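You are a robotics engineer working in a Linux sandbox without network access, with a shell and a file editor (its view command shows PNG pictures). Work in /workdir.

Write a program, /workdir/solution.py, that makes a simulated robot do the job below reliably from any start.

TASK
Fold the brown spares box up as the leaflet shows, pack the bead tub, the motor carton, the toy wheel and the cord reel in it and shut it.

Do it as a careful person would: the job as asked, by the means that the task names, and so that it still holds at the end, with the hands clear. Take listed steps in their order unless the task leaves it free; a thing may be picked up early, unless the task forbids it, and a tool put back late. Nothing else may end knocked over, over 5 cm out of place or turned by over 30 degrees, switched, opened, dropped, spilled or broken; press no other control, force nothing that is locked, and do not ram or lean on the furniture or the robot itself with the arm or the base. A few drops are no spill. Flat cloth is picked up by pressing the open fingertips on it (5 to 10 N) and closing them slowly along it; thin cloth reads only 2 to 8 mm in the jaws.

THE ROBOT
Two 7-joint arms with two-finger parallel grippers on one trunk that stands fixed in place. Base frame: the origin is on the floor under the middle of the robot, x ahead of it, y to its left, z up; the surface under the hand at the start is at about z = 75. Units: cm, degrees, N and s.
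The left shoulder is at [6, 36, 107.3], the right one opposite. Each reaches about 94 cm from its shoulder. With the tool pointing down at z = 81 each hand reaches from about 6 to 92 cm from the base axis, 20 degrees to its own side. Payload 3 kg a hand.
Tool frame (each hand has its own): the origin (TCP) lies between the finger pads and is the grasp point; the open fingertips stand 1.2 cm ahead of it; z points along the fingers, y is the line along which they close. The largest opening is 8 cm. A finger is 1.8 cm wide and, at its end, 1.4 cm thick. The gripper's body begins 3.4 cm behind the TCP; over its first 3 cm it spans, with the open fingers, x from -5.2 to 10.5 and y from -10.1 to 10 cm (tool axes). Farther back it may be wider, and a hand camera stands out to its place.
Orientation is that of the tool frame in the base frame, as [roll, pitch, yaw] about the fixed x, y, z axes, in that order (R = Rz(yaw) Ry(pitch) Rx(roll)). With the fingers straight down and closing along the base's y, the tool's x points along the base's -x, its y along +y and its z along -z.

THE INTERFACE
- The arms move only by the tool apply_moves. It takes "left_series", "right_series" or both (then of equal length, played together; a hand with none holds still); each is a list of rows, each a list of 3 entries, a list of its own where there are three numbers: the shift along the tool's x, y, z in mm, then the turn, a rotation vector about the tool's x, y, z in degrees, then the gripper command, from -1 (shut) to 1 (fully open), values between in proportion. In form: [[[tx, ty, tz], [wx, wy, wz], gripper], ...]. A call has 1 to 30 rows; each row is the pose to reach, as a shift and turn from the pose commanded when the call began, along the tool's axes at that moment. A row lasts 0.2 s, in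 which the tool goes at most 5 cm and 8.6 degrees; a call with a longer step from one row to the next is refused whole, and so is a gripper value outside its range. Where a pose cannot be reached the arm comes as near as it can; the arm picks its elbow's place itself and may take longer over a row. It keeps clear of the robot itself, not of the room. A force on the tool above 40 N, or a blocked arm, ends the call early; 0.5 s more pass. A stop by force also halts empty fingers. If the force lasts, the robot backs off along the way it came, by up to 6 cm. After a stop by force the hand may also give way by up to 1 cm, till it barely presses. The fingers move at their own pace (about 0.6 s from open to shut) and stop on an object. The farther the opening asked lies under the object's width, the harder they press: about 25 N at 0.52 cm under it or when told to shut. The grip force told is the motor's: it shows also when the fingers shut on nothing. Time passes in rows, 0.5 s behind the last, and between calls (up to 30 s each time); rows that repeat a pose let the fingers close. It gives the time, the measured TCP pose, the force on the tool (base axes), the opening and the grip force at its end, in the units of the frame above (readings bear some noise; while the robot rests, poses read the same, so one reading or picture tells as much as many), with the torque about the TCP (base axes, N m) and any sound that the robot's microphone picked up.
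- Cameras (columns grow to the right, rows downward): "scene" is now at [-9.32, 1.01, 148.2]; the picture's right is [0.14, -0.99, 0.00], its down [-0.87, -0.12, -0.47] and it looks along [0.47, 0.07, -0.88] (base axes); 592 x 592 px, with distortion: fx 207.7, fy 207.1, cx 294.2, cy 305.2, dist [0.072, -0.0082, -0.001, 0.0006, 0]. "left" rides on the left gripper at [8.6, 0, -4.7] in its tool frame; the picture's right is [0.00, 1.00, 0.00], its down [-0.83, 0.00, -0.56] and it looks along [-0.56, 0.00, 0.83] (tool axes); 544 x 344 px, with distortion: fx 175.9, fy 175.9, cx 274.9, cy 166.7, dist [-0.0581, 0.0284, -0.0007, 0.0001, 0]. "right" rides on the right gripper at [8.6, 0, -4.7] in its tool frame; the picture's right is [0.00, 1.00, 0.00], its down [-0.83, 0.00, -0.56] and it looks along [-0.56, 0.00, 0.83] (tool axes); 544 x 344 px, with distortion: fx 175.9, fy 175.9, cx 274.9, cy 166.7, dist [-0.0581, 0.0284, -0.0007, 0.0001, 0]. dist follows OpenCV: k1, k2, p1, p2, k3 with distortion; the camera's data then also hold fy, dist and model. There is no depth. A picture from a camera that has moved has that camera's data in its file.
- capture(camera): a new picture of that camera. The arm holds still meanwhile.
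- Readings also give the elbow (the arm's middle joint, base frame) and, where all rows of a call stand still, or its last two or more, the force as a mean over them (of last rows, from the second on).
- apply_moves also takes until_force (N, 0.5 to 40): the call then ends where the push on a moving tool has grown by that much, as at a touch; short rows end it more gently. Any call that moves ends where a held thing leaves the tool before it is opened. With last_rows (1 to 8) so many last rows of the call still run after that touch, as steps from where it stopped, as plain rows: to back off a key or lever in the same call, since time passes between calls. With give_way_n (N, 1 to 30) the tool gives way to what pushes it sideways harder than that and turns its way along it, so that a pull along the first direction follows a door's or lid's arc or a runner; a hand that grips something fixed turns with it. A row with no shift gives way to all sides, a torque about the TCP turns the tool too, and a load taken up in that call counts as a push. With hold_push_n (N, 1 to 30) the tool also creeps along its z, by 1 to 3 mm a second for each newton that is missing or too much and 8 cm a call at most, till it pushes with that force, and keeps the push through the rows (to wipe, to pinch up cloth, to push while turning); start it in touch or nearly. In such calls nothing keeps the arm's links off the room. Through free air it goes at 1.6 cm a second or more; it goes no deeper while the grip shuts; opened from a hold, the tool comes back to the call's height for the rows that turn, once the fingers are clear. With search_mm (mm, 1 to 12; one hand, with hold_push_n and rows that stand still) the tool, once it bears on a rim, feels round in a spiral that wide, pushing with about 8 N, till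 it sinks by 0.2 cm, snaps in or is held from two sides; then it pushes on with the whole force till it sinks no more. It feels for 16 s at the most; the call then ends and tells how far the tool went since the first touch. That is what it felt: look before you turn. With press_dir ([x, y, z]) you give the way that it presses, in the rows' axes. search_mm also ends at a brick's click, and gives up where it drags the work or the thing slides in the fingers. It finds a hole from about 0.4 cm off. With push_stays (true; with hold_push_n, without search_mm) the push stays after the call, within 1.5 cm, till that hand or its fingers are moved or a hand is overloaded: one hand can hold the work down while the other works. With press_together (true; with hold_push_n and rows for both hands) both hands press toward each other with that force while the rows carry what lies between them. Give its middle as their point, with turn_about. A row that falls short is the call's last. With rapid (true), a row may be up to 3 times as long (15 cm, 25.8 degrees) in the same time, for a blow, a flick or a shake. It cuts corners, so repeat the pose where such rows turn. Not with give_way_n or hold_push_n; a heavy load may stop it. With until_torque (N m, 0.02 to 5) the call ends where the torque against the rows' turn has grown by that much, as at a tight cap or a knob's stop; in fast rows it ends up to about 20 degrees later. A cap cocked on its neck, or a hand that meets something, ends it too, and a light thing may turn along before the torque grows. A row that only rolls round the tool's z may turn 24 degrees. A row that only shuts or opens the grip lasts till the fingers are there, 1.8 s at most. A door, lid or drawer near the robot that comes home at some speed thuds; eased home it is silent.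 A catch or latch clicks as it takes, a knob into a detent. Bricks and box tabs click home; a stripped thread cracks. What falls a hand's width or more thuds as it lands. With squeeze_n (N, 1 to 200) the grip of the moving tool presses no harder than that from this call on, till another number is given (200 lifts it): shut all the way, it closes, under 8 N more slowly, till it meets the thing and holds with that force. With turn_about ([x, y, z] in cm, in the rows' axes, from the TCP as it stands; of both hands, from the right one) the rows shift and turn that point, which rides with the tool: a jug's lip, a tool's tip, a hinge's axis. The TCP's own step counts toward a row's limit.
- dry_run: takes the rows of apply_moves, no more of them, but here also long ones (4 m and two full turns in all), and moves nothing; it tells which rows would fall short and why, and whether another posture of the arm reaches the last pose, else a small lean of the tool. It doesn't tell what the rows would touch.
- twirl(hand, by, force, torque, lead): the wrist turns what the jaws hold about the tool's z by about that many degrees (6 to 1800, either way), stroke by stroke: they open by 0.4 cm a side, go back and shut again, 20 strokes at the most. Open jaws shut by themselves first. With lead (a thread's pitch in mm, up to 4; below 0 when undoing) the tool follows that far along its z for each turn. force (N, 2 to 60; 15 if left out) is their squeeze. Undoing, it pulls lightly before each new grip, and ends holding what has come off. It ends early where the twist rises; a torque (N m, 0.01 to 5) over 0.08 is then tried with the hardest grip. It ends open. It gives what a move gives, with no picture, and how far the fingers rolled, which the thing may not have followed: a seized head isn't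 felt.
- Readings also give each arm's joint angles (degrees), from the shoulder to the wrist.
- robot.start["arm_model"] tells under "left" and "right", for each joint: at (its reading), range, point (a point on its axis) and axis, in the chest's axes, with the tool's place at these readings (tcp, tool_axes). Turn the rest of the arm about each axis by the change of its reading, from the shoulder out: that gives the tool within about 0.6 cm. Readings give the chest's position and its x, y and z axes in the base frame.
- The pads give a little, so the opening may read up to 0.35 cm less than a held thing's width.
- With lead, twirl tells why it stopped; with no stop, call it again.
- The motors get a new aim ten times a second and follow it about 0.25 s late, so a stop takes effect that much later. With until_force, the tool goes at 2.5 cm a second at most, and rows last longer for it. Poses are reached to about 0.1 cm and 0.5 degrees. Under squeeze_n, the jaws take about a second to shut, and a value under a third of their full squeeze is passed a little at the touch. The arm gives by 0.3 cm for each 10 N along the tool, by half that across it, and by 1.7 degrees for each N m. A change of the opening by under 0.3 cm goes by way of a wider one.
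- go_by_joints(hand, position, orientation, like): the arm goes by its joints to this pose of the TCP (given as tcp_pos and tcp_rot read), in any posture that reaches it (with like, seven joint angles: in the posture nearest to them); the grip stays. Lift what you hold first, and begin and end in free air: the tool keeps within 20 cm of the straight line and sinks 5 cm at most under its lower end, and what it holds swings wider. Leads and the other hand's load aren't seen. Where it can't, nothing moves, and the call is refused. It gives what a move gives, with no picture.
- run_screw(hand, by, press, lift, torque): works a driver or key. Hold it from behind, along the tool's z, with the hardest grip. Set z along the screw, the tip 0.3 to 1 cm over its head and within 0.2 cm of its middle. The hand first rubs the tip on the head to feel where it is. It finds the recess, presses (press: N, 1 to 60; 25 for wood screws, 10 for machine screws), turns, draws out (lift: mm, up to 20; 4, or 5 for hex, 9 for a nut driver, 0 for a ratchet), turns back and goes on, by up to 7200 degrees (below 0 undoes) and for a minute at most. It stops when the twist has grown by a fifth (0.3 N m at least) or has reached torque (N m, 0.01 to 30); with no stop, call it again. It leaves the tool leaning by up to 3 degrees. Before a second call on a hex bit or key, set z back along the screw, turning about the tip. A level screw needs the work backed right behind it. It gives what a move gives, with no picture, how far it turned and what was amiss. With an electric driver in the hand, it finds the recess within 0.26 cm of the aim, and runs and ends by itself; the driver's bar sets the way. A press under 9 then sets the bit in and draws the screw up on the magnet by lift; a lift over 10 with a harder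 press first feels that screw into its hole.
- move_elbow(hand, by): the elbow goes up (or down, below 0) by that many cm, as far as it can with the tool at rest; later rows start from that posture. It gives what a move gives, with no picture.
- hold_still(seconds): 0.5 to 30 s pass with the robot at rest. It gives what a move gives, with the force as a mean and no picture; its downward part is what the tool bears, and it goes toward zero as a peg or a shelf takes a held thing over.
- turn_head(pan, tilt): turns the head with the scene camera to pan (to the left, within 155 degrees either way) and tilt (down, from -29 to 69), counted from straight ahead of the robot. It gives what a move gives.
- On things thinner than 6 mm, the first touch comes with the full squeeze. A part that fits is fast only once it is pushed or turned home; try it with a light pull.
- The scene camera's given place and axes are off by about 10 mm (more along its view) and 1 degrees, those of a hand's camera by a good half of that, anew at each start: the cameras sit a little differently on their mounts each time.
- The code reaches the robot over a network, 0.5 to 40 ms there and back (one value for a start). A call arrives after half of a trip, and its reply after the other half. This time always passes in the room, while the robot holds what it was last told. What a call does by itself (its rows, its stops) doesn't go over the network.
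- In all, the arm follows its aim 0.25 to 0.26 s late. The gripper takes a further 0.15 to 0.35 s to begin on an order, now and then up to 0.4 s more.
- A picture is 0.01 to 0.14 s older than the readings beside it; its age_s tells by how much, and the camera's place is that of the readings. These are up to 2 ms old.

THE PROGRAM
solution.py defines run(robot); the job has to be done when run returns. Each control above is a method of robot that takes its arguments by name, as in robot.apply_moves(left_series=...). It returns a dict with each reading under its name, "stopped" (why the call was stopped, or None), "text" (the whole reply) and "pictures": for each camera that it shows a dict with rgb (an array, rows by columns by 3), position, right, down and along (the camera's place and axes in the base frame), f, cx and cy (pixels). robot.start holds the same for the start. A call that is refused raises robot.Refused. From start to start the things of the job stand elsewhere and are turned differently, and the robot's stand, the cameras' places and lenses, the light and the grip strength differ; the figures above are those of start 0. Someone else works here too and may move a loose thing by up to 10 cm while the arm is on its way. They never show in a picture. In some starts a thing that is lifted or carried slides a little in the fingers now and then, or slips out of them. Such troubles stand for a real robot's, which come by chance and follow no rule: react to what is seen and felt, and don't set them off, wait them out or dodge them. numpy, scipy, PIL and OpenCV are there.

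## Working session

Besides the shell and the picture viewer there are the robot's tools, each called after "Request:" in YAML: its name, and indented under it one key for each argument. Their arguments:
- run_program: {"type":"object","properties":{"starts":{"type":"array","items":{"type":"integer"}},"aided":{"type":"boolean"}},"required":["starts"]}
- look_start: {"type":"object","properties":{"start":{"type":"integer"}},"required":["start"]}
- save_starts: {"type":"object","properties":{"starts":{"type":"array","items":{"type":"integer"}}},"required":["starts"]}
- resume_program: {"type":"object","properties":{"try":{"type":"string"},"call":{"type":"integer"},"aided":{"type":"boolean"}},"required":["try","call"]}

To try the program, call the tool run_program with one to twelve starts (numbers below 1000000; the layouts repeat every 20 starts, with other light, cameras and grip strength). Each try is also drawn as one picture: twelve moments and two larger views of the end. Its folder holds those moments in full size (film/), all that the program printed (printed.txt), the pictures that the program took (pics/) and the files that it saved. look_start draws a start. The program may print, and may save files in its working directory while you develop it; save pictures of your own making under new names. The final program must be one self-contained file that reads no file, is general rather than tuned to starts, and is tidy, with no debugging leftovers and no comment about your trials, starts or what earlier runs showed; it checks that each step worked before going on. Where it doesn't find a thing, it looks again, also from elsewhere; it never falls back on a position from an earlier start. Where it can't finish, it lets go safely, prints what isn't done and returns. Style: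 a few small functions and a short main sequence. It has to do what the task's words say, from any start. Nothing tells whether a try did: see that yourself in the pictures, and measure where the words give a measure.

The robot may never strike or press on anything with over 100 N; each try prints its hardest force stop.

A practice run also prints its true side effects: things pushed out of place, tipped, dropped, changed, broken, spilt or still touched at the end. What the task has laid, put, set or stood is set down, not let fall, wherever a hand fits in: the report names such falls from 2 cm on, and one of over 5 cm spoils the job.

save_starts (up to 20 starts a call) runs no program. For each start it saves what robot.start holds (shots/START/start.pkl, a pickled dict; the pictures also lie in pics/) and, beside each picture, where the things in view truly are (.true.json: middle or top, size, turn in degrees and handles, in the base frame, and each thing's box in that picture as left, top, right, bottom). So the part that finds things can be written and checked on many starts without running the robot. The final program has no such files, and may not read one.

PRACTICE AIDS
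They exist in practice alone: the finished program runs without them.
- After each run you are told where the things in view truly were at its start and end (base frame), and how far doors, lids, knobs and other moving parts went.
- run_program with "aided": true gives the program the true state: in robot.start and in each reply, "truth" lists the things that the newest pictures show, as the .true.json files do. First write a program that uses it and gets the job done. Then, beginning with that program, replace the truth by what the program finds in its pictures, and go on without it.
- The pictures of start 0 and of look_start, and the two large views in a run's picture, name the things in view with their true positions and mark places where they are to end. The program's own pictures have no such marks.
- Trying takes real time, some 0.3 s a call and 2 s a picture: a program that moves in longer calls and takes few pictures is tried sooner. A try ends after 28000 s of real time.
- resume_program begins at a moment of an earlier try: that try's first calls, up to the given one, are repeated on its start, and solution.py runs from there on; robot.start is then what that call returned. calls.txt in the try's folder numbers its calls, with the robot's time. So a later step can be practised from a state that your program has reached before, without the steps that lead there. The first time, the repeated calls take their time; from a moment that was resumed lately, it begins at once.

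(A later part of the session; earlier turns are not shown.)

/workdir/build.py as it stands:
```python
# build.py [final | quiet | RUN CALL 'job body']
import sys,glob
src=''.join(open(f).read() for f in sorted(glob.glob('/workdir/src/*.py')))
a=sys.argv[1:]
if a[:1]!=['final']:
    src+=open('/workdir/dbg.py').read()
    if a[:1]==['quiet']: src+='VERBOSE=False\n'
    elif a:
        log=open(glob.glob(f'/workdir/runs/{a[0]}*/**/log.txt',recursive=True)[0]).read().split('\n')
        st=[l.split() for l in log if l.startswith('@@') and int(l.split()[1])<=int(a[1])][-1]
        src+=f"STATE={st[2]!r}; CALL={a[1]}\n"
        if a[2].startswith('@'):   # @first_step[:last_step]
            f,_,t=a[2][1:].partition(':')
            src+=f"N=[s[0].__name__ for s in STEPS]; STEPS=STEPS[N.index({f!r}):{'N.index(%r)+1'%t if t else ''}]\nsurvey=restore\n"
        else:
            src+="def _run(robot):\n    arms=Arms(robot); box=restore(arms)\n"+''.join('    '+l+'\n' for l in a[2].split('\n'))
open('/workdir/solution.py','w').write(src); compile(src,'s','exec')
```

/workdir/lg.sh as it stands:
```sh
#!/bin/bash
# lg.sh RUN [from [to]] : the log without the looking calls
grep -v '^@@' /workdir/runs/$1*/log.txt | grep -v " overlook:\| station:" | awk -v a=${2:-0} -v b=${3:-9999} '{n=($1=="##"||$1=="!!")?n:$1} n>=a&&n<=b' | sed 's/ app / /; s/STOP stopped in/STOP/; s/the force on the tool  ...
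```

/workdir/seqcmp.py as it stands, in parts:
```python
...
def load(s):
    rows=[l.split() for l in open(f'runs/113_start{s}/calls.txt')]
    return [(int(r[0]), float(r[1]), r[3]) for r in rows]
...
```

```bash
cd /workdir && cat dbg.py; (python3 offline.py 113_start245 100 & python3 offline.py 113_start242 129 & python3 offline.py 113_start248 105 & wait); sed -n 86,120p runs/113_start245/calls.txt | tr '\n' ';'; echo; sed -n 106,130p runs/113_start242/calls.txt | tr '\n' ';'; echo; sed -n 86,124p runs/113_start248/calls.txt | tr '\n' ';'; echo; sed -n 86,106p runs/113_start246/calls.txt | tr '\n' ';'
```

```text
# ======== debugging wrapper (not part of the final program)
import sys, time, pickle, base64
np.set_printoptions(precision=1,suppress=True,linewidth=220)
SHORT={'left side':'LS','right side':'RS','left front ear':'LFE','right front ear':'RFE','left back ear':'LBE','right back ear':'RBE','front wall':'FW','wall top':'WT','inner wall':'IW','back wall':'BW','lid':'LID','left lid wing':'LW','right lid wing':'RW','lid flap':'FL'}
class Log:
    def __init__(s,robot): s.r=robot; s.start=robot.start; s.Refused=robot.Refused; s.n=0; s.T={}; s.box=None; s.last={}; s.shown={}; s.take(robot.start)
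    def take(s,r):
        s.last={**s.last,**r}
        for t in r.get('truth',[]) or []: s.T[t['name'].replace('brown spares box ','')]=t
    def state(s):
        out={}
        for n,t in s.T.items():
            if n in SHORT: out[SHORT[n]]=f"{t['now']:.1f}" if n=='wall top' and t['now']>60 else f"{t['now']:.0f}"
            elif n=='brown spares box': out['box']=f"{t['centre']},{t['yaw']:.0f},{t['tilt']}".replace(' ','')
            elif n=='leaflet': out['LEAF']=str(t['centre'][:2]).replace(' ','')
            elif n in THINGS: out[n.split()[1]]=f"{t['centre']},{t['tilt']}".replace(' ','')
        new=' '.join(f'{k}={v}' for k,v in sorted(out.items()) if s.shown.get(k)!=v and not (v.lstrip('-').isdigit() and k in s.shown and abs(float(v)-float(s.shown[k]))<2))
        for kv in new.split(): s.shown[kv.split('=')[0]]=kv.split('=')[1]
        return new
    def __getattr__(s,name):
        def call(**kw):
            f=sys._getframe(1)
            while f.f_code.co_name in ('move','go','shift','grip','wait','look','rise','<lambda>','<listcomp>','hold_down'): f=f.f_back
            r=getattr(s.r,name)(**kw); s.n+=1; s.take(r); L=s.last
            hands=[h for h in HANDS if h+'_series' in kw or kw.get('hand')==h]
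            info=' '.join(f"{h[0].upper()}{(s.box.local(vec(L[h+'_tcp_pos'])) if s.box else vec(L[h+'_tcp_pos']))}f{np.linalg.norm(L[h+'_ft_force']):.0f}w{L[h+'_width']:.2f}" for h in hands)
            heard=r['text'].partition('heard:')[2].partition('\n')[0]
            line=f"{s.n} {f.f_code.co_name}:{f.f_lineno} {name[:3]} {' '.join(info.split())} {s.state()} {'HEARD'+heard if heard else ''} {'STOP '+r['stopped'][:110 if 'limit' not in r['stopped'] else 330] if r.get('stopped') else ''}"
            if JOINTS: line+=' '+' '.join(str(np.round(L[h+'_joint angles']).astype(int).tolist()).replace(' ','') for h in hands)
            s.lines.append(line)
            if ('STOP' in line and 'as was asked' not in line and not ('left the tool' in line and 'set_down' not in line)) or (heard and 'click' not in heard): print(line)
            return r
        return call
    lines=[]
JOINTS=True
_fit,_locate,_survey,_spot=fit,locate,survey,spot
def fit(*a,**k):
    r=_fit(*a,**k); LOG.share=r[1]; return r
def report(tag,box,arms):
    t=LOG.T.get('brown spares box'); LOG.box=box
    err=vec(box.x-t['centre'][0],box.y-t['centre'][1],(box.yaw-t['yaw']+90)%180-90) if t else ''
    m={'FW':'front','WT':'top','IW':'inner','BW':'back','LID':'lid','FL':'flap'}
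    for c,s in (('R',box.side),('L',-box.side)): m|={c+'S':('side',s),c+'W':('wing',s),c+'FE':('ear',s,-1),c+'BE':('ear',s,1)}
    tr={SHORT[n]:t['now'] for n,t in LOG.T.items() if n in SHORT}
    ch=' '.join(f"{k}{box.folds[v]:.0f}"+(f"/{tr[k]:.0f}" if k in tr else '') for k,v in m.items() if (k in tr and abs(tr[k]-box.folds[v])>5) or abs(box.folds[v]-LOG.__dict__.get('prev',{}).get(v,0))>8)
    LOG.prev=box.folds
    line=f"{LOG.n} {tag} {vec(box.x,box.y,box.yaw)} e{err} sh{LOG.share:.2f} {ch}"; LOG.lines.append('## '+line)
    if VERBOSE: print(line)
    LOG.lines.append('@@ %d '%LOG.n+base64.b64encode(pickle.dumps((box.x,box.y,box.yaw,box.side,box.folds,arms.tints,arms.mounts,arms.bench_edge))).decode())
def locate(arms,*a,**k):
    r=_locate(arms,*a,**k); report('at',r[0],arms); LOG.views=r[1]; return r
def survey(arms):
    r=_survey(arms); report(f'edge {arms.bench_edge:.1f}',r,arms); return r
def spot(views,name,*a,**k):
    p=_spot(views,name,*a,**k); t=LOG.T.get(name)
    LOG.lines.append(f"## spot {name} {p} err {np.array2string(vec(*(p[:2]-t['centre'][:2]),(p[2]-t['yaw']+90)%180-90),precision=2) if t and p is not None else ''}"); return p
_Stuck_init=Stuck.__init__
def _init(s,m): _Stuck_init(s,m); LOG.lines.append('!! '+m); print(LOG.n,'!!',m)
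Stuck.__init__=_init
_arr=Arms.check_arrival
def check_arrival(self,hand,exact):
    want=self.aim[hand]
    try: _arr(self,hand,exact)
    except Stuck:
        print('  short',want[0]-self.aim[hand][0],np.degrees(Rotation.from_matrix(want[1].T@self.aim[hand][1]).magnitude()).round(),LOG.lines[-2],[l for l in self.readings['text'].split('\n') if not l.startswith(('left','right','chest','head','t:'))])
        LOG.r.apply_moves(**{hand+'_series':[[[0,0,0],[0,0,0],self.aim[hand][2]/4-1]]}) if 0 else 0
        print('  ',LOG.r.dry_run(**{hand+'_series':[[[0,0,0],[0,0,0],1],[[0,0,.1],[0,0,0],1]]})['text'],LOG.r.dry_run(**{hand+'_series':[self.relative(hand,want)]})['text'],self.readings['left_elbow'],self.readings['right_elbow']); raise
Arms.check_arrival=check_arrival
def votes_of(views,box,name,former):
    votes=[]
    for view in views:
        now,before=(silhouette(view,b,1) for b in (box,box.folded({name:former})))
        votes.extend(((view.brown>0.5)==now)[now!=before])
    return f"{name}:{len(votes)}/{np.mean(votes) if votes else -1:.2f}".replace(' ','').replace("'",'')
_borne,_perform,_likeness=borne_out,perform,likeness
def borne_out(views,box,name,former):
    LOG.lines.append('## vote+ '+votes_of(views,box,name,former)); return _borne(views,box,name,former)
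def perform(arms,box,step,folds,tol):
    LOG.lines.append(f'## STEP {step.__name__} from {LOG.n}')
    if 'views' in LOG.__dict__:
        for name in folds: LOG.lines.append('## vote- '+votes_of(LOG.views,box.folded(folds),name,box.folds[name]))
    return _perform(arms,box,step,folds,tol)
def likeness(view,name,pixels):
    r=_likeness(view,name,pixels)
    if r.size<99: LOG.lines.append(f'## cling {name} {r[0]:.2f}' if r.size==1 else f'## there {name} {np.mean(r>0.55):.2f}')
    return r
_run=run
def restore(arms):
    x,y,yaw,side,folds,arms.tints,arms.mounts,arms.bench_edge=pickle.loads(base64.b64decode(STATE)); LOG.box=Box(x,y,yaw,side,folds); LOG.prev=folds; LOG.n=CALL
    return LOG.box
def run(robot):
    global LOG
    LOG=Log(robot)
    try: _run(LOG)
    finally: open('log.txt','w').write('\n'.join(LOG.lines)+'\n')
VERBOSE=True
107 [47.02  4.76  9.85] {}
129 [35.95  6.94  2.01] {}
87 [49.75 -3.92 18.37] {}
100 [49.75 -3.89 18.38] {}
87 [50.27 -0.8  18.07] {}
105 [45.15  5.22  1.82] {}
86 102.8 s capture;87 102.9 s capture;88 105.2 s apply_moves;89 106.8 s apply_moves;90 108.1 s apply_moves;91 109.8 s apply_moves;92 110.9 s apply_moves;93 112.6 s apply_moves;94 113.9 s apply_moves;95 114.7 s apply_moves;96 116.2 s apply_moves;97 117.5 s go_by_joints;98 118.7 s go_by_joints;99 118.7 s capture;100 118.7 s capture;101 121.0 s apply_moves;102 122.3 s apply_moves;103 123.4 s apply_moves;104 124.6 s apply_moves;105 125.5 s apply_moves;106 126.4 s apply_moves;107 127.5 s apply_moves;108 128.4 s apply_moves;109 129.3 s apply_moves;110 130.2 s apply_moves;111 131.1 s apply_moves;112 132.1 s apply_moves;113 133.8 s apply_moves;114 135.6 s apply_moves;115 137.2 s go_by_joints;116 139.1 s go_by_joints;117 139.1 s capture;118 139.1 s capture;119 141.6 s apply_moves;120 143.0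 s apply_moves;
106 127.1 s capture;107 127.1 s capture;108 129.2 s apply_moves;109 130.5 s apply_moves;110 131.6 s apply_moves;111 132.7 s apply_moves;112 133.6 s apply_moves;113 134.5 s apply_moves;114 135.4 s apply_moves;115 136.3 s apply_moves;116 137.2 s apply_moves;117 138.1 s apply_moves;118 139.1 s apply_moves;119 140.4 s apply_moves;120 141.9 s apply_moves;121 143.0 s apply_moves;122 144.7 s apply_moves;123 146.1 s apply_moves;124 146.8 s apply_moves;125 148.2 s apply_moves;126 149.0 s go_by_joints;127 149.8 s go_by_joints;128 149.8 s capture;129 149.8 s capture;130 156.2 s apply_moves;
86 103.1 s capture;87 103.2 s capture;88 105.5 s apply_moves;89 106.8 s apply_moves;90 107.9 s apply_moves;91 109.0 s apply_moves;92 110.0 s apply_moves;93 110.9 s apply_moves;94 111.8 s apply_moves;95 112.7 s apply_moves;96 113.6 s apply_moves;97 114.5 s apply_moves;98 115.5 s apply_moves;99 116.4 s apply_moves;100 118.1 s apply_moves;101 119.2 s apply_moves;102 120.3 s go_by_joints;103 121.2 s go_by_joints;104 121.2 s capture;105 121.3 s capture;106 123.8 s apply_moves;107 125.2 s apply_moves;108 126.3 s apply_moves;109 127.5 s apply_moves;110 128.2 s apply_moves;111 128.9 s apply_moves;112 129.6 s apply_moves;113 130.3 s apply_moves;114 131.1 s apply_moves;115 132.0 s apply_moves;116 132.7 s apply_moves;117 133.6 s apply_moves;118 135.5 s apply_moves;119 137.4 s apply_moves;120 138.1 s go_by_joints;121 138.8 s go_by_joints;122 138.8 s capture;123 138.9 s capture;124 144.6 s apply_moves;
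86 103.8 s capture;87 103.8 s capture;88 106.6 s apply_moves;89 108.7 s apply_moves;90 109.8 s apply_moves;91 111.0 s apply_moves;92 111.9 s apply_moves;93 112.8 s apply_moves;94 113.7 s apply_moves;95 114.7 s apply_moves;96 115.6 s apply_moves;97 116.5 s apply_moves;98 117.5 s apply_moves;99 118.5 s apply_moves;100 120.2 s apply_moves;101 122.1 s apply_moves;102 122.9 s go_by_joints;103 123.7 s go_by_joints;104 123.8 s capture;105 123.8 s capture;106 130.2 s apply_moves;
```

```bash
cd /workdir && python3 build.py 113_start245 87 '@start_far_crease:start_far_crease'
```

```text
(no output)
```

Request:
resume_program:
  try: "113_start245"
  call: 87
  aided: true

```text
start 245: the program ran to its end; ended at 190 s after 62 calls; force stops 1, the hardest at 40 N; side effects: none; picture: runs/114_start245/film.png
truly, at the start (base frame, cm): brown spares box middle [49.7, -3.9, 75.1], turned -162.0 degrees; bead tub middle [48.1, 18.6, 76.3], turned 165.0 degrees; brown spares box inside top [49.8, -4.1, 75.3], turned -162.0 degrees; motor carton middle [46.7, 26.1, 76.3], turned 7.0 degrees; toy wheel middle [49.6, -47.7, 76.0], turned -60.0 degrees; cord reel middle [43.7, -38.6, 76.3], turned -106.0 degrees; brown spares box left front ear middle [57.1, 9.8, 75.1], turned to -0.0 degrees (shut 90.0, open 0.0); brown spares box left side middle [60.5, -0.4, 75.1], turned to -0.0 degrees (shut 90.0, open 0.0); brown spares box front wall middle [46.3, 6.3, 75.1], turned to -0.0 degrees (shut 90.0, open 0.0); brown spares box wall top middle [45.4, 9.2, 75.1], turned to -0.0 degrees (shut 90.0, open 0.0); brown spares box inner wall middle [44.5, 12.0, 75.1], turned to -0.0 degrees (shut 90.0, open 0.0); brown spares box right lid wing middle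 [46.8, -27.5, 75.1], turned to 0.0 degrees (shut 90.0, open 0.0); brown spares box right back ear middle [42.4, -17.7, 75.1], turned to 0.0 degrees (shut 90.0, open 0.0); brown spares box lid middle [56.4, -24.0, 75.1], turned to 0.0 degrees (shut 90.0, open 0.0); brown spares box back wall middle [53.2, -14.2, 75.1], turned to -0.0 degrees (shut 90.0, open 0.0); brown spares box left back ear middle [63.9, -10.6, 75.1], turned to 0.0 degrees (shut 90.0, open 0.0)
truly, at the end (base frame, cm): brown spares box middle [46.0, 4.8, 75.2], turned -179.0 degrees; bead tub middle [56.8, 49.0, 76.3], turned 165.0 degrees; brown spares box inside top [46.0, 4.6, 75.3], turned -179.0 degrees; motor carton middle [46.9, 48.9, 76.3], turned 7.0 degrees; toy wheel middle [49.6, -47.7, 76.0], turned -60.0 degrees; cord reel middle [58.8, -48.9, 76.3], turned -107.0 degrees; brown spares box wall top middle [45.8, 18.6, 75.2], turned to 0.0 degrees (shut 90.0, open 0.0); brown spares box front wall middle [45.9, 15.6, 75.2], turned to 0.5 degrees (shut 90.0, open 0.0); brown spares box lid middle [46.3, -16.3, 75.1], turned to 0.1 degrees (shut 90.0, open 0.0); brown spares box inner wall middle [45.8, 21.5, 75.2], turned to 0.0 degrees (shut 90.0, open 0.0); brown spares box lid flap middle [46.5, -26.2, 75.2], turned to 0.2 degrees (shut 90.0, open 0.0); brown spares box right lid wing middle [36.1, -16.8, 75.2], turned to 0.1 degrees (shut 90.0, open 0.0); brown spares box right front ear middle [34.6, 15.4, 75.2], turned to -0.0 degrees (shut 90.0, open 0.0); brown spares box left front ear middle [57.1, 15.7, 75.7], turned to 0.5 degrees (shut 90.0, open 0.0); brown spares box left lid wing middle [56.6, -16.5, 75.2], turned to 1.3 degrees (shut 90.0, open 0.0); brown spares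 box back wall middle [46.2, -6.1, 75.2], turned to -0.1 degrees (shut 90.0, open 0.0)
truly, parts that move: brown spares box left front ear turns from 90 (shut) to 0 (open) degrees: -0 at the start, -0 to 0.5 on the way, 0.5 at the end; brown spares box left side turns from 90 (shut) to 0 (open) degrees: -0 at the start, -0 to 41.2 on the way, 12.3 at the end; brown spares box front wall turns from 90 (shut) to 0 (open) degrees: -0 at the start, -0 to 1.6 on the way, 0.5 at the end; brown spares box wall top turns from 90 (shut) to 0 (open) degrees: -0 at the start, -0 to -0 on the way, 0 at the end; brown spares box inner wall turns from 90 (shut) to 0 (open) degrees: -0 at the start, -0 to -0 on the way, 0 at the end; brown spares box right lid wing turns from 90 (shut) to 0 (open) degrees: 0 at the start, 0 to 0.1 on the way, 0.1 at the end; brown spares box right back ear turns from 90 (shut) to 0 (open) degrees: 0 at the start, 0 to 0.1 on the way, -0 at the end; brown spares box lid turns from 90 (shut) to 0 (open) degrees: 0 at the start, 0 to 0.1 on the way, 0.1 at the end
89 slide:605 app L[-10.5 -15.8 3.2]f1w0.00 R[-9.7 30.6 3.2]f0w0.05 LEAF=[82.8,-22.4]  STOP stopped in row 4 (right hand): the force on the tool passed its limit at 40 N (the readings are from after the stop); the commanded pose is now the measured one [22,28,2,129,-3,23,44] [3,39,2,108,-4,33,-10]
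89 !! a hand met something
100 at [49.8 -3.9 18.4] e[0.1 0.  0.4] sh0.95 
118 at [45.4  1.7  9.8] e[-0.   0.1 -0.2] sh0.85 
136 at [45.9  5.   0.4] e[-0.1  0.1  0.4] sh0.75 
149 at [46.   4.9  1. ] e[-0.   0.1  0. ] sh0.78 RS-5/1 LS13/12
```

```bash
cd /workdir && python3 build.py 113_start242 107 '@start_far_crease:start_far_crease'
```

```text
(no output)
```

Request:
resume_program:
  try: "113_start242"
  call: 107
  aided: true

```text
start 242: the program ran to its end; ended at 196 s after 49 calls; force stops 0; side effects: none; picture: runs/115_start242/film.png
truly, at the start (base frame, cm): brown spares box middle [46.9, 4.8, 75.1], turned -170.0 degrees; bead tub middle [47.3, 42.4, 76.3], turned 158.0 degrees; brown spares box inside top [47.0, 4.7, 75.3], turned -170.0 degrees; motor carton middle [33.0, 35.8, 76.3], turned 28.0 degrees; toy wheel middle [36.8, -35.6, 76.0], turned -29.0 degrees; cord reel middle [55.2, -36.5, 76.3], turned -41.0 degrees; brown spares box inner wall middle [44.1, 21.3, 75.1], turned to -0.0 degrees (shut 90.0, open 0.0); brown spares box wall top middle [44.6, 18.4, 75.1], turned to -0.0 degrees (shut 90.0, open 0.0); brown spares box front wall middle [45.1, 15.5, 75.1], turned to -0.0 degrees (shut 90.0, open 0.0); brown spares box left front ear middle [56.2, 17.3, 75.1], turned to -0.0 degrees (shut 90.0, open 0.0); brown spares box left lid wing middle [60.7, -14.6, 75.1], turned to 0.0 degrees (shut 90.0, open 0.0); brown spares box lid middle [50.5, -16.0, 75.1], turned to 0.0 degrees (shut 90.0, open 0.0); brown spares box lid flap middle [52.2, -25.7, 75.1], turned to 0.0 degrees (shut 90.0, open 0.0); brown spares box back wall middle [48.8, -5.8, 75.1], turned to -0.0 degrees (shut 90.0, open 0.0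); brown spares box left back ear middle [59.9, -3.8, 75.1], turned to 0.0 degrees (shut 90.0, open 0.0); brown spares box right front ear middle [34.0, 13.5, 75.1], turned to -0.0 degrees (shut 90.0, open 0.0)
truly, at the end (base frame, cm): brown spares box middle [36.3, 5.9, 75.2], turned -178.0 degrees; bead tub middle [46.9, 48.9, 76.3], turned 158.0 degrees; brown spares box inside top [36.3, 5.8, 75.3], turned -178.0 degrees; motor carton middle [57.1, 49.1, 76.3], turned 28.0 degrees; toy wheel middle [43.2, -49.0, 76.0], turned -28.0 degrees; cord reel middle [54.9, -49.1, 76.3], turned -41.0 degrees; brown spares box front wall middle [36.0, 16.8, 75.2], turned to 0.5 degrees (shut 90.0, open 0.0); brown spares box wall top middle [35.9, 19.7, 75.2], turned to 0.0 degrees (shut 90.0, open 0.0); brown spares box lid middle [36.9, -15.2, 75.1], turned to 0.0 degrees (shut 90.0, open 0.0); brown spares box inner wall middle [35.8, 22.7, 75.2], turned to 0.1 degrees (shut 90.0, open 0.0); brown spares box lid flap middle [37.1, -25.0, 75.2], turned to 0.0 degrees (shut 90.0, open 0.0); brown spares box right lid wing middle [26.6, -15.8, 75.2], turned to 0.1 degrees (shut 90.0, open 0.0); brown spares box right front ear middle [24.7, 16.4, 75.2], turned to -0.0 degrees (shut 90.0, open 0.0); brown spares box left front ear middle [47.2, 17.0, 75.7], turned to 0.5 degrees (shut 90.0, open 0.0); brown spares box left lid wing middle [47.1, -15.2, 75.2], turned to 1.4 degrees (shut 90.0, open 0.0); brown spares box back wall middle [36.6, -4.9, 75.2], turned to -0.0 degrees (shut 90.0, open 0.0)
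truly, parts that move: brown spares box inner wall turns from 90 (shut) to 0 (open) degrees: -0 at the start, -0 to 0.1 on the way, 0.1 at the end; brown spares box wall top turns from 90 (shut) to 0 (open) degrees: -0 at the start, -0 to -0 on the way, 0 at the end; brown spares box front wall turns from 90 (shut) to 0 (open) degrees: -0 at the start, -0.1 to 1.4 on the way, 0.5 at the end; brown spares box left front ear turns from 90 (shut) to 0 (open) degrees: -0 at the start, -0 to 0.5 on the way, 0.5 at the end; brown spares box left lid wing turns from 90 (shut) to 0 (open) degrees: 0 at the start, 0 to 1.4 on the way, 1.4 at the end; brown spares box lid turns from 90 (shut) to 0 (open) degrees: 0 at the start, 0 to 0.1 on the way, 0 at the end; brown spares box lid flap turns from 90 (shut) to 0 (open) degrees: 0 at the start, 0 to 0 on the way, 0 at the end; brown spares box back wall turns from 90 (shut) to 0 (open) degrees: -0 at the start, -0.1 to 12.3 on the way, -0 at the end
125 at [37.4  5.3  4.4] e[ 0.1 -0.   0.4] sh0.86 
143 at [36.3  5.9  0.9] e[ 0.1 -0.1 -0.1] sh0.84 
156 at [36.3  5.9  1.7] e[ 0.  -0.  -0.3] sh0.84 LS13/12
```

```bash
cd /workdir && python3 build.py final; ls runs | tail -3; for r in 114 115; do echo == $r; W=260 ./lg.sh ${r}_ | head -40; done
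```

```text
113_start254
114_start245
115_start242
== 114
## STEP start_far_crease from 87
88 slide:604 L[-10.4 -16. 15.3]f1w0.00 R[-9.8 30.5 15.3]f1w0.01 BW=-0 FL=0 FW=-0 IW=-0 LBE=0 LEAF=[81.9,-22.3] LFE=-0 LID=0 LS=-0 LW=0 RBE=0 RW=0 WT=-0 box=[49.7,-3.9,75.1],-162,0 carton=[46.9,48.9,76.3],0 reel=[58.8,-48.9,76.3],0 tub=[56.8,49.0,76.3],0 wheel=
89 slide:605 L[-10.5 -15.8 3.2]f1w0.00 R[-9.7 30.6 3.2]f0w0.05 LEAF=[82.8,-22.4] STOP row 4 (right hand): the force on the tool passed its limit at 40 N (the readings are from after the stop); the commanded pose is now the measured one [22,28,2,129,-3,23,44] [
!! a hand met something
90 let_go:534 L[-10.5 -15.8 3.2]f1w3.50 [22,28,2,129,-3,23,44]
91 let_go:535 L[-10.6 -16. 8.2]f1w3.50 [21,21,2,131,-2,28,44]
92 let_go:534 R[-9.7 30.6 3.2]f1w3.50 [3,39,2,108,-4,33,-10]
93 let_go:535 R[-9.7 30.5 8.2]f1w3.50 [3,33,3,109,-4,38,-10]
94 let_go:537 L[-10.6 -15.8 22.1]f1w3.50 R[-10. 30.8 22.1]f1w3.50 [21,5,3,128,-1,47,43] [2,20,4,107,-2,53,-11]
97 unwind:463 go_ L[ -3.8 -11.7 26. ]f1w7.92 [25,-1,8,129,0,52,32]
98 unwind:463 go_ R[ 7.5 22.4 26. ]f0w7.99 [3,-13,8,143,3,50,9]
## 100 at [49.8 -3.9 18.4] e[0.1 0. 0.4] sh0.95 
## vote+ (side,-1):26/1.00
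101 slide:604 L[-10.4 -15.9 15.2]f1w0.00 R[-9.7 30.5 15. ]f1w0.00 [21,12,3,131,-1,37,43] [2,26,3,109,-2,45,-11]
102 slide:605 L[-10.3 -15.9 2.4]f1w0.00 R[-9.7 30.6 2.3]f1w0.00 LEAF=[82.9,-22.4] [22,29,2,129,-2,21,44] [3,40,3,108,-3,32,-11]
103 slide:606 L[-10.2 -16. 1.4]f1w0.00 R[-9.5 30.6 1.4]f0w0.00 LEAF=[83.0,-22.4] [22,31,2,129,-3,20,44] [3,41,2,108,-3,31,-11]
104 slide:607 L[ -9.2 -16. 1.4]f1w0.00 R[-8.4 30.6 1.4]f1w0.00 box=[49.7,-4.0,75.1],-162,0 [23,30,2,131,-3,19,45] [3,40,2,110,-3,30,-11]
105 slide:609 L[ -9.8 -17. 1.4]f1w0.00 R[-7. 29.4 1.4]f2w0.00 box=[48.9,-3.1,75.1],-164,0 [21,30,2,131,-3,19,42] [4,38,2,114,-3,28,-8]
106 slide:609 L[-10.4 -18. 1.3]f1w0.00 R[-5.5 28.2 1.4]f1w0.00 box=[47.9,-1.9,75.2],-165,0 [19,30,3,132,-4,19,38] [5,36,2,118,-2,26,-5]
107 slide:609 L[-11. -19.1 1.3]f1w0.00 R[-4. 27. 1.5]f4w0.00 box=[47.2,-1.0,75.2],-167,0 [17,29,3,132,-5,18,35] [7,34,1,122,-2,24,-2]
108 slide:609 L[-11.7 -20. 1.3]f1w0.00 R[-2.5 25.5 1.5]f4w0.00 box=[46.7,-0.4,75.2],-168,0 [15,29,3,132,-5,18,31] [8,32,1,125,-1,22,2]
109 slide:609 L[-12.2 -21. 1.3]f0w0.00 R[-1.1 24.3 1.5]f5w0.00 box=[46.4,0.1,75.1],-168,0 [14,29,4,132,-6,18,28] [10,31,0,129,0,20,5]
110 slide:609 L[-12.9 -22. 1.4]f1w0.00 R[ 0.5 22.8 1.5]f7w0.00 box=[46.0,0.7,75.1],-169,0 [12,29,4,132,-7,18,24] [12,29,0,132,0,19,9]
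111 slide:609 L[-13.3 -22.9 1.5]f1w0.00 R[ 2. 21.2 1.5]f6w0.00 box=[45.3,1.6,75.1],-170,0 [10,29,5,133,-8,18,21] [14,28,-1,136,1,17,12]
112 slide:610 L[-14.3 -22.6 1.9]f1w0.00 R[ 1.1 21.5 1.8]f1w0.00 box=[45.4,1.6,75.2],-170,0 [10,29,5,131,-7,20,21] [14,28,-1,134,1,18,12]
115 unwind:463 go_ L[ -1.4 -22.5 26. ]f1w7.97 [9,-18,16,147,6,51,20]
116 unwind:463 go_ R[ 9.9 11.6 26. ]f1w7.95 [8,-18,17,147,7,50,20]
## 118 at [45.4 1.7 9.8] e[-0. 0.1 -0.2] sh0.85 
119 slide:604 L[-16.1 4.1 15.3]f0w7.97 R[16.1 4. 15.1]f1w7.95 RS=0 [18,32,17,101,-12,49,50] [20,-9,34,157,10,31,35]
120 slide:605 L[-16. 3.9 2.3]f0w7.97 R[16.2 4. 2.1]f1w7.95 [19,46,14,99,-17,37,53] [28,19,17,153,-33,10,67]
121 slide:606 L[-15.9 4. 1.4]f1w7.97 R[15.9 4.1 1.3]f1w7.95 [20,47,14,99,-18,37,53] [30,21,15,152,-34,9,68]
122 slide:607 L[-14.8 4. 1.4]f1w7.97 R[14.8 4. 1.4]f1w7.95 [20,46,14,101,-18,36,54] [28,22,15,151,-34,10,66]
123 slide:609 L[-15. 3.8 1.4]f0w7.97 R[14.7 3. 1.3]f1w7.95 box=[45.5,2.2,75.2],-172,0 [20,46,14,101,-18,36,53] [29,22,16,150,-32,11,67]
124 slide:609 L[-15. 3.6 1.4]f1w7.97 R[14.6 2.1 1.3]f1w7.95 box=[45.6,2.7,75.2],-173,0 [19,46,14,101,-18,36,51] [30,23,16,149,-32,11,69]
125 slide:609 L[-15.1 3.4 1.4]f1w7.97 R[14.5 1. 1.4]f0w7.95 box=[45.7,3.3,75.2],-175,0 [19,45,15,101,-18,35,50] [31,23,16,147,-31,12,70]
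126 slide:609 L[-15.2 3.1 1.4]f1w7.96 R[14.4 0.2 1.4]f1w7.95 box=[45.8,3.8,75.2],-177,0 [18,45,15,102,-19,35,48] [32,24,16,146,-30,13,72]
127 slide:609 L[-15.2 2.8 1.3]f1w7.97 R[14.2 -0.8 1.5]f1w7.95 box=[45.8,4.4,75.2],-178,0 [18,45,15,102,-19,35,47] [33,24,16,145,-29,14,74]
128 slide:609 L[-15.2 2.6 1.5]f1w7.97 R[14.1 -1.7 1.5]f1w7.95 box=[45.9,4.7,75.2],-179,0 [17,45,15,102,-19,35,46] [34,25,16,144,-28,14,75]
129 slide:609 L[-15.3 2.4 1.4]f1w7.97 R[13.9 -2.7 1.5]f1w7.95 box=[46.0,4.9,75.2],-180,0 [17,45,15,103,-20,35,44] [35,26,16,142,-27,15,76]
130 slide:610 L[-16.3 2.5 1.8]f1w7.97 R[15. -2.9 1.8]f1w7.95 [17,46,16,101,-19,36,44] [36,24,17,143,-27,15,77]
== 115
## STEP start_far_crease from 107
108 slide:604 L[-10.2 -16.2 15.2]f2w0.00 R[-10. 30.4 15.3]f1w0.00 BW=-0 FL=0 FW=-0 IW=-0 LBE=0 LEAF=[74.2,9.6] LFE=-0 LID=0 LS=-0 LW=0 RBE=0 RFE=-0 RW=0 WT=-0 box=[46.9,4.8,75.1],-170,0 carton=[57.1,49.1,76.3],0 reel=[54.9,-49.1,76.3],0 tub=[46.9,48.9,76.3],0 
109 slide:605 L[-10.3 -16.3 2.2]f1w0.00 R[-10. 30.5 2.2]f2w0.00 [5,27,8,135,-13,19,35] [3,34,9,120,-11,26,10]
110 slide:606 L[-10.1 -16.1 1.3]f1w0.00 R[-9.6 30.5 1.2]f1w0.00 [6,28,8,135,-13,18,35] [3,35,8,120,-11,25,10]
111 slide:607 L[ -9. -15.9 1.3]f1w0.00 R[-8.5 30.5 1.3]f1w0.00 box=[46.9,4.8,75.2],-170,0 [7,28,8,136,-14,17,36] [3,34,8,123,-11,24,10]
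112 slide:609 L[ -8. -16.3 1.3]f0w0.00 R[-6.3 30.2 1.4]f0w0.00 box=[45.4,4.9,75.2],-171,0 [7,27,8,138,-14,15,36] [4,32,8,128,-11,21,12]
113 slide:609 L[ -6.8 -16.4 1.3]f1w0.00 R[-4.1 30. 1.5]f2w0.00 box=[43.8,5.0,75.2],-172,0 [7,26,8,140,-15,14,35] [4,29,7,132,-11,19,14]
114 slide:609 L[ -5.7 -16.6 1.3]f1w0.00 R[-1.8 29.6 1.5]f3w0.00 box=[42.6,5.1,75.1],-173,0 [7,25,8,142,-15,13,35] [5,27,7,137,-11,16,16]
115 slide:609 L[ -4.6 -16.8 1.3]f1w0.00 R[ 0.4 29.4 1.5]f8w0.00 box=[41.2,5.2,75.2],-174,0 [7,24,8,144,-16,12,34] [6,25,6,141,-11,14,18]
116 slide:609 L[ -3.5 -17.1 1.3]f0w0.00 R[ 2.7 29.1 1.5]f3w0.00 box=[39.9,5.3,75.2],-175,0 [8,23,8,146,-17,11,34] [7,23,6,145,-10,12,20]
117 slide:609 L[ -2.4 -17.2 1.3]f1w0.00 R[ 4.9 29. 1.5]f7w0.00 box=[38.6,5.2,75.2],-175,0 [8,22,7,148,-18,10,34] [8,22,5,149,-10,10,22]
118 slide:609 L[ -1.3 -17.3 1.3]f1w0.00 R[ 7.1 28.6 1.5]f10w0.00 box=[37.2,5.3,75.2],-176,0 [8,22,7,150,-18,9,33] [10,20,4,153,-10,7,24]
119 slide:610 L[ -2.4 -17. 1.7]f1w0.00 R[ 6.3 28.7 1.6]f1w0.00 box=[37.3,5.3,75.2],-176,0 [7,22,8,148,-18,11,32] [10,20,4,151,-10,8,24]
122 unwind:463 go_ L[ 10.3 -15.3 26. ]f1w7.98 [32,-34,1,161,0,53,32]
123 unwind:463 go_ R[16.5 20.3 26. ]f1w8.00 [32,-34,1,161,0,53,32]
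## 125 at [37.4 5.3 4.4] e[ 0.1 -0. 0.4] sh0.86 
126 slide:604 L[-16.2 3.8 15.2]f1w7.98 R[16.2 4. 15.2]f1w8.00 RS=0 [32,19,3,120,-2,41,40] [44,-9,23,157,7,31,58]
127 slide:605 L[-15.9 4. 2.5]f2w7.98 R[16.2 4.2 2. ]f1w8.00 [32,34,2,119,-3,27,41] [50,19,11,154,-25,8,80]
128 slide:606 L[-15.7 3.9 1.5]f1w7.98 R[15.9 4.1 1.3]f1w8.00 [33,36,2,119,-3,25,42] [52,20,9,153,-26,7,81]
129 slide:607 L[-14.8 3.9 1.4]f1w7.98 R[14.8 4.1 1.3]f2w8.00 box=[37.4,5.3,75.1],-176,0 [33,35,2,120,-3,24,42] [50,21,10,153,-25,8,79]
130 slide:609 L[-14.6 4. 1.3]f1w7.98 R[15. 3.8 1.3]f3w8.00 box=[37.2,5.4,75.2],-176,0 [33,35,2,121,-3,24,42] [50,21,10,152,-25,8,80]
131 slide:609 L[-14.4 4.1 1.4]f1w7.98 R[15.2 3.5 1.3]f1w8.00 box=[37.0,5.5,75.2],-177,0 [34,35,2,121,-4,24,42] [51,21,10,152,-25,8,81]
132 slide:609 L[-14.2 4.1 1.4]f1w7.98 R[15.4 3.2 1.2]f1w8.00 box=[36.9,5.7,75.2],-178,0 [34,34,2,121,-4,24,41] [51,21,10,152,-24,8,82]
133 slide:609 L[-14. 4.1 1.4]f2w7.98 R[15.6 2.9 1.3]f1w8.00 box=[36.8,5.8,75.2],-178,0 [34,34,3,122,-4,24,41] [52,21,10,151,-24,8,82]
134 slide:609 L[-13.8 4.2 1.3]f1w7.98 R[15.7 2.6 1.2]f1w8.00 box=[36.6,5.9,75.2],-178,0 [34,34,3,122,-4,24,41] [52,22,10,151,-24,8,83]
135 slide:609 L[-13.6 4.3 1.4]f1w7.98 R[15.9 2.4 1.3]f1w8.00 box=[36.4,5.9,75.2],-178,0 [34,34,3,122,-4,24,40] [53,21,10,151,-23,9,84]
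136 slide:609 L[-13.4 4.3 1.5]f2w7.98 R[16.2 2.1 1.3]f1w8.00 box=[36.2,6.0,75.2],-179,0 [34,34,3,122,-4,23,40] [53,21,10,151,-23,9,84]
137 slide:610 L[-14.5 4.4 1.8]f2w7.98 R[17.3 2. 1.7]f1w8.00 [33,34,3,120,-4,25,40] [54,20,10,152,-22,9,86]
140 unwind:463 go_ L[ 2.1 -12.9 26. ]f1w7.98 [31,-34,1,161,1,53,32]
141 unwind:463 go_ R[ 4.9 23. 25.9]f1w8.00 [33,-34,0,161,0,53,32]
## 143 at [36.3 5.9 0.9] e[ 0.1 -0.1 -0.1] sh0.84 
144 reach_under:634 L[-10.9 -4.1 9.4]f1w7.98 R[17. 2. 7.4]f1w8.00 [24,16,6,134,6,39,-153] [67,11,10,149,-74,34,-37]
145 reach_under:638 R[14.8 2. -0.7]f0w8.00 [68,27,4,141,-89,32,-23]
146 reach_under:639 L[-10.7 -4. 2.1]f1w4.38 [24,27,7,133,4,30,-153]
147 reach_under:639 L[-10.9 -4. 1.6]f16w4.38 box=[36.3,5.9,75.2],-179,0 [24,28,7,132,4,29,-152]
148 start_far_crease:648 R[ 8.5 2. 15.2]f2w8.00 BW=12 LS=40 RS=6 box=[38.6,6.0,81.1],-179,42 [61,0,4,149,-64,32,-60]
149 start_far_crease:649 R[14.8 2. -0.7]f1w8.00 BW=1 LS=8 RS=1 box=[36.5,5.9,76.3],-179,8 [68,27,4,141,-89,32,-23]
150 start_far_crease:650 R[18.7 1.9 -0.7]f1w8.00 [71,26,7,142,-86,34,-21]
153 unwind:463 go_ L[ 1.7 -12.1 26. ]f0w7.97 [32,-34,1,161,0,53,32]
154 unwind:463 go_ R[ 2.3 24. 26. ]f1w8.00 [30,-34,2,161,1,53,31]
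```

```bash
cd /workdir && cat > solution.py <<'EOF'
def run(robot):
    print(robot.start['text'])
    print(robot.start['stopped'])
EOF
ls shots | tr '\n' ' '; ls shots/5 shots/5/pics; python3 -c "
import json,glob
for f in glob.glob('shots/5/**/*scene*.true.json',recursive=True):
    for t in json.load(open(f)):
        if t['name'] in ('leaflet','brown spares box'): print(t)
"
```

```text
0 1 10 11 12 13 14 15 16 17 18 19 2 3 4 5 6 7 8 9 shots/5:
pics
start.pkl

shots/5/pics:
000_left.json
000_left.png
000_left.true.json
000_right.json
000_right.png
000_right.true.json
000_scene.json
000_scene.png
000_scene.true.jsonTraceback (most recent call last):
  File "<string>", line 5, in <module>
    if t['name'] in ('leaflet','brown spares box'): print(t)
       ~^^^^^^^^
TypeError: string indices must be integers, not 'str'
```

Request:
resume_program:
  try: "113_start242"
  call: 119

```text
start 242: the program ran to its end; ended at 140 s after 0 calls; force stops 1, the hardest at 40 N; side effects: spares lid is still touched; spares left front ear is still touched; picture: runs/116_start242/film.png
truly, at the start (base frame, cm): brown spares box middle [46.9, 4.8, 75.1], turned -170.0 degrees; bead tub middle [47.3, 42.4, 76.3], turned 158.0 degrees; brown spares box inside top [47.0, 4.7, 75.3], turned -170.0 degrees; motor carton middle [33.0, 35.8, 76.3], turned 28.0 degrees; toy wheel middle [36.8, -35.6, 76.0], turned -29.0 degrees; cord reel middle [55.2, -36.5, 76.3], turned -41.0 degrees; brown spares box inner wall middle [44.1, 21.3, 75.1], turned to -0.0 degrees (shut 90.0, open 0.0); brown spares box wall top middle [44.6, 18.4, 75.1], turned to -0.0 degrees (shut 90.0, open 0.0); brown spares box front wall middle [45.1, 15.5, 75.1],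 turned to -0.0 degrees (shut 90.0, open 0.0); brown spares box left front ear middle [56.2, 17.3, 75.1], turned to -0.0 degrees (shut 90.0, open 0.0); brown spares box left lid wing middle [60.7, -14.6, 75.1], turned to 0.0 degrees (shut 90.0, open 0.0); brown spares box lid middle [50.5, -16.0, 75.1], turned to 0.0 degrees (shut 90.0, open 0.0); brown spares box lid flap middle [52.2, -25.7, 75.1], turned to 0.0 degrees (shut 90.0, open 0.0); brown spares box back wall middle [48.8, -5.8, 75.1], turned to -0.0 degrees (shut 90.0, open 0.0); brown spares box left back ear middle [59.9, -3.8, 75.1], turned to 0.0 degrees (shut 90.0, open 0.0); brown spares box right front ear middle [34.0, 13.5, 75.1], turned to -0.0 degrees (shut 90.0, open 0.0)
truly, at the end (base frame, cm): brown spares box middle [36.4, 5.2, 75.2], turned -179.0 degrees; bead tub middle [46.9, 48.9, 76.3], turned 158.0 degrees; brown spares box inside top [36.4, 5.0, 75.3], turned -179.0 degrees; motor carton middle [57.1, 49.1, 76.3], turned 28.0 degrees; toy wheel middle [43.2, -49.0, 76.0], turned -28.0 degrees; cord reel middle [54.9, -49.1, 76.3], turned -41.0 degrees; brown spares box left front ear middle [47.6, 16.0, 75.2], turned to -0.0 degrees (shut 90.0, open 0.0); brown spares box left lid wing middle [46.8, -16.2, 75.2], turned to 0.0 degrees (shut 90.0, open 0.0); brown spares box lid flap middle [36.7, -25.8, 75.2], turned to 0.0 degrees (shut 90.0, open 0.0); brown spares box inner wall middle [36.2, 21.9, 75.2], turned to 0.1 degrees (shut 90.0, open 0.0); brown spares box wall top middle [36.3, 19.0, 75.1], turned to 0.0 degrees (shut 90.0, open 0.0); brown spares box front wall middle [36.3, 16.0, 75.1], turned to -0.0 degrees (shut 90.0, open 0.0); brown spares box lid middle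 [36.6, -16.0, 75.2], turned to 0.0 degrees (shut 90.0, open 0.0); brown spares box left side middle [47.7, 5.3, 75.2], turned to 0.1 degrees (shut 90.0, open 0.0); brown spares box left back ear middle [47.8, -5.5, 75.2], turned to 0.0 degrees (shut 90.0, open 0.0); brown spares box right lid wing middle [26.4, -16.4, 75.2], turned to 0.0 degrees (shut 90.0, open 0.0)
truly, parts that move: brown spares box inner wall turns from 90 (shut) to 0 (open) degrees: -0 at the start, -0 to 0.1 on the way, 0.1 at the end; brown spares box wall top turns from 90 (shut) to 0 (open) degrees: -0 at the start, -0 to -0 on the way, 0 at the end; brown spares box front wall turns from 90 (shut) to 0 (open) degrees: -0 at the start, -0 to -0 on the way, -0 at the end; brown spares box left front ear turns from 90 (shut) to 0 (open) degrees: -0 at the start, -0 to -0 on the way, -0 at the end; brown spares box left lid wing turns from 90 (shut) to 0 (open) degrees: 0 at the start, 0 to 0 on the way, 0 at the end; brown spares box lid turns from 90 (shut) to 0 (open) degrees: 0 at the start, 0 to 0 on the way, 0 at the end; brown spares box lid flap turns from 90 (shut) to 0 (open) degrees: 0 at the start, 0 to 0 on the way, 0 at the end; brown spares box back wall turns from 90 (shut) to 0 (open) degrees: -0 at the start, -0 to -0 on the way, -0 at the end
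t: 140.4
left_tcp_pos: [45.76, 22.14, 76.27]
left_tcp_rot: [179.7, 0.0, -179.4]
left_ft_force: [-0.1, 3.7, 0.1]
left_mean force: [-0.11, 2.66, 0.21]
left_wrist_torque: [0.04, 0.01, 0.04]
left_width: 3.43
left_gripper_force: 0.0
left_joint angles: [8.3, 21.9, 7.3, 149.1, -18.0, 9.8, 33.4]
left_elbow: [24.71, 32.42, 133.37]
right_tcp_pos: [45.62, -24.9, 76.24]
right_tcp_rot: [-179.9, 0.2, -179.5]
right_ft_force: [-0.1, -5.3, -0.1]
right_mean force: [-0.2, -2.5, 0.46]
right_wrist_torque: [-0.02, 0.0, 0.05]
right_width: 0.01
right_gripper_force: 0.0
right_joint angles: [9.6, 21.1, 3.7, 151.2, -11.2, 7.8, 23.7]
right_elbow: [24.75, -32.51, 133.52]
left joints allow a turn about the tool's z of: [280.0, -150.0]
chest position: [0.0, 0.01, 107.31]
chest axes: [[1.0, 0.0, 0.0], [0.0, 1.0, 0.0], [0.0, 0.0, 1.0]]
head pan, tilt: [2.2, 49.4]
stops so far: 1, the hardest at 40 N
None
```

```bash
cd /workdir && python3 build.py final; md5sum solution.py
```

```text
8548848de03d31bdbf47bf75f87c6332  solution.py
```

```bash
cd /workdir && cat > solution.py <<'EOF'
def run(robot):
    print(robot.start['stopped'])
    print([l for l in robot.start['text'].split('\n') if 'force' in l or 'tcp_pos' in l or 'torque' in l or 'stop' in l])
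EOF
python3 -c "
import json,glob
d=json.load(open('shots/5/pics/000_scene.true.json'))
print(d.keys())
for k,v in d.items():
    if isinstance(v,list):
        for t in v:
            if isinstance(t,dict) and t.get('name') in ('leaflet','brown spares box'): print(t)
"
```

```text
dict_keys(['time_s', 'things'])
{'name': 'brown spares box', 'centre': [49.7, -3.9, 75.1], 'size': [17.3, 16.3, 0.3], 'yaw': -162.0, 'tilt': 0, 'foot_top_z': [75.0, 75.3], 'box': [252, 302, 305, 345]}
```

Request:
resume_program:
  try: "113_start242"
  call: 118

```text
start 242: the program ran to its end; ended at 139 s after 0 calls; force stops 1, the hardest at 40 N; side effects: none; picture: runs/117_start242/film.png
truly, at the start (base frame, cm): brown spares box middle [46.9, 4.8, 75.1], turned -170.0 degrees; bead tub middle [47.3, 42.4, 76.3], turned 158.0 degrees; brown spares box inside top [47.0, 4.7, 75.3], turned -170.0 degrees; motor carton middle [33.0, 35.8, 76.3], turned 28.0 degrees; toy wheel middle [36.8, -35.6, 76.0], turned -29.0 degrees; cord reel middle [55.2, -36.5, 76.3], turned -41.0 degrees; brown spares box inner wall middle [44.1, 21.3, 75.1], turned to -0.0 degrees (shut 90.0, open 0.0); brown spares box wall top middle [44.6, 18.4, 75.1], turned to -0.0 degrees (shut 90.0, open 0.0); brown spares box front wall middle [45.1, 15.5, 75.1], turned to -0.0 degrees (shut 90.0, open 0.0); brown spares box left front ear middle [56.2, 17.3, 75.1], turned to -0.0 degrees (shut 90.0, open 0.0); brown spares box left lid wing middle [60.7, -14.6, 75.1], turned to 0.0 degrees (shut 90.0, open 0.0); brown spares box lid middle [50.5, -16.0, 75.1], turned to 0.0 degrees (shut 90.0, open 0.0); brown spares box lid flap middle [52.2, -25.7, 75.1], turned to 0.0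 degrees (shut 90.0, open 0.0); brown spares box back wall middle [48.8, -5.8, 75.1], turned to -0.0 degrees (shut 90.0, open 0.0); brown spares box left back ear middle [59.9, -3.8, 75.1], turned to 0.0 degrees (shut 90.0, open 0.0); brown spares box right front ear middle [34.0, 13.5, 75.1], turned to -0.0 degrees (shut 90.0, open 0.0)
truly, at the end (base frame, cm): brown spares box middle [36.5, 5.9, 75.2], turned -179.0 degrees; bead tub middle [46.9, 48.9, 76.3], turned 158.0 degrees; brown spares box inside top [36.5, 5.7, 75.3], turned -179.0 degrees; motor carton middle [57.1, 49.1, 76.3], turned 28.0 degrees; toy wheel middle [43.2, -49.0, 76.0], turned -28.0 degrees; cord reel middle [54.9, -49.1, 76.3], turned -41.0 degrees; brown spares box left front ear middle [47.6, 16.9, 75.2], turned to 0.0 degrees (shut 90.0, open 0.0); brown spares box lid flap middle [37.2, -25.1, 75.2], turned to 0.0 degrees (shut 90.0, open 0.0); brown spares box left lid wing middle [47.2, -15.3, 75.2], turned to 0.0 degrees (shut 90.0, open 0.0); brown spares box inner wall middle [36.1, 22.7, 75.2], turned to 0.1 degrees (shut 90.0, open 0.0); brown spares box wall top middle [36.2, 19.7, 75.1], turned to 0.0 degrees (shut 90.0, open 0.0); brown spares box front wall middle [36.3, 16.7, 75.2], turned to -0.0 degrees (shut 90.0, open 0.0); brown spares box lid middle [37.0, -15.2, 75.1], turned to -0.0 degrees (shut 90.0, open 0.0); brown spares box left side middle [47.8, 6.1, 75.2], turned to 0.0 degrees (shut 90.0, open 0.0); brown spares box left back ear middle [48.1, -4.6, 75.2], turned to 0.0 degrees (shut 90.0, open 0.0); brown spares box right lid wing middle [26.7, -15.8, 75.2], turned to 0.0 degrees (shut 90.0, open 0.0)
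truly, parts that move: brown spares box inner wall turns from 90 (shut) to 0 (open) degrees: -0 at the start, -0 to 0.1 on the way, 0.1 at the end; brown spares box wall top turns from 90 (shut) to 0 (open) degrees: -0 at the start, -0 to -0 on the way, 0 at the end; brown spares box front wall turns from 90 (shut) to 0 (open) degrees: -0 at the start, -0 to -0 on the way, -0 at the end; brown spares box left front ear turns from 90 (shut) to 0 (open) degrees: -0 at the start, -0 to -0 on the way, 0 at the end; brown spares box left lid wing turns from 90 (shut) to 0 (open) degrees: 0 at the start, 0 to 0 on the way, 0 at the end; brown spares box lid turns from 90 (shut) to 0 (open) degrees: 0 at the start, 0 to 0 on the way, -0 at the end; brown spares box lid flap turns from 90 (shut) to 0 (open) degrees: 0 at the start, 0 to 0 on the way, 0 at the end; brown spares box back wall turns from 90 (shut) to 0 (open) degrees: -0 at the start, -0 to -0 on the way, -0 at the end
stopped in row 2 (right hand): the force on the tool passed its limit at 40 N (the readings are from after the stop); the commanded pose is now the measured one
['left_tcp_pos: [45.75, 21.98, 76.29]', 'left_ft_force: [-0.3, -1.0, 0.0]', 'left_wrist_torque: [-0.02, -0.02, 0.02]', 'left_gripper_force: 23.6', 'right_tcp_pos: [45.59, -24.71, 76.24]', 'right_ft_force: [-0.8, 0.1, 0.1]', 'right_wrist_torque: [0.0, -0.03, -0.02]', 'right_gripper_force: 23.4', 'stops so far: 1, the hardest at 40 N', 'stopped in row 2 (right hand): the force on the tool passed its limit at 40 N (the readings are from after the stop); the commanded pose is now the measured one']
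```

```bash
cd /workdir && python3 build.py final; md5sum solution.py
```

```text
8548848de03d31bdbf47bf75f87c6332  solution.py
```

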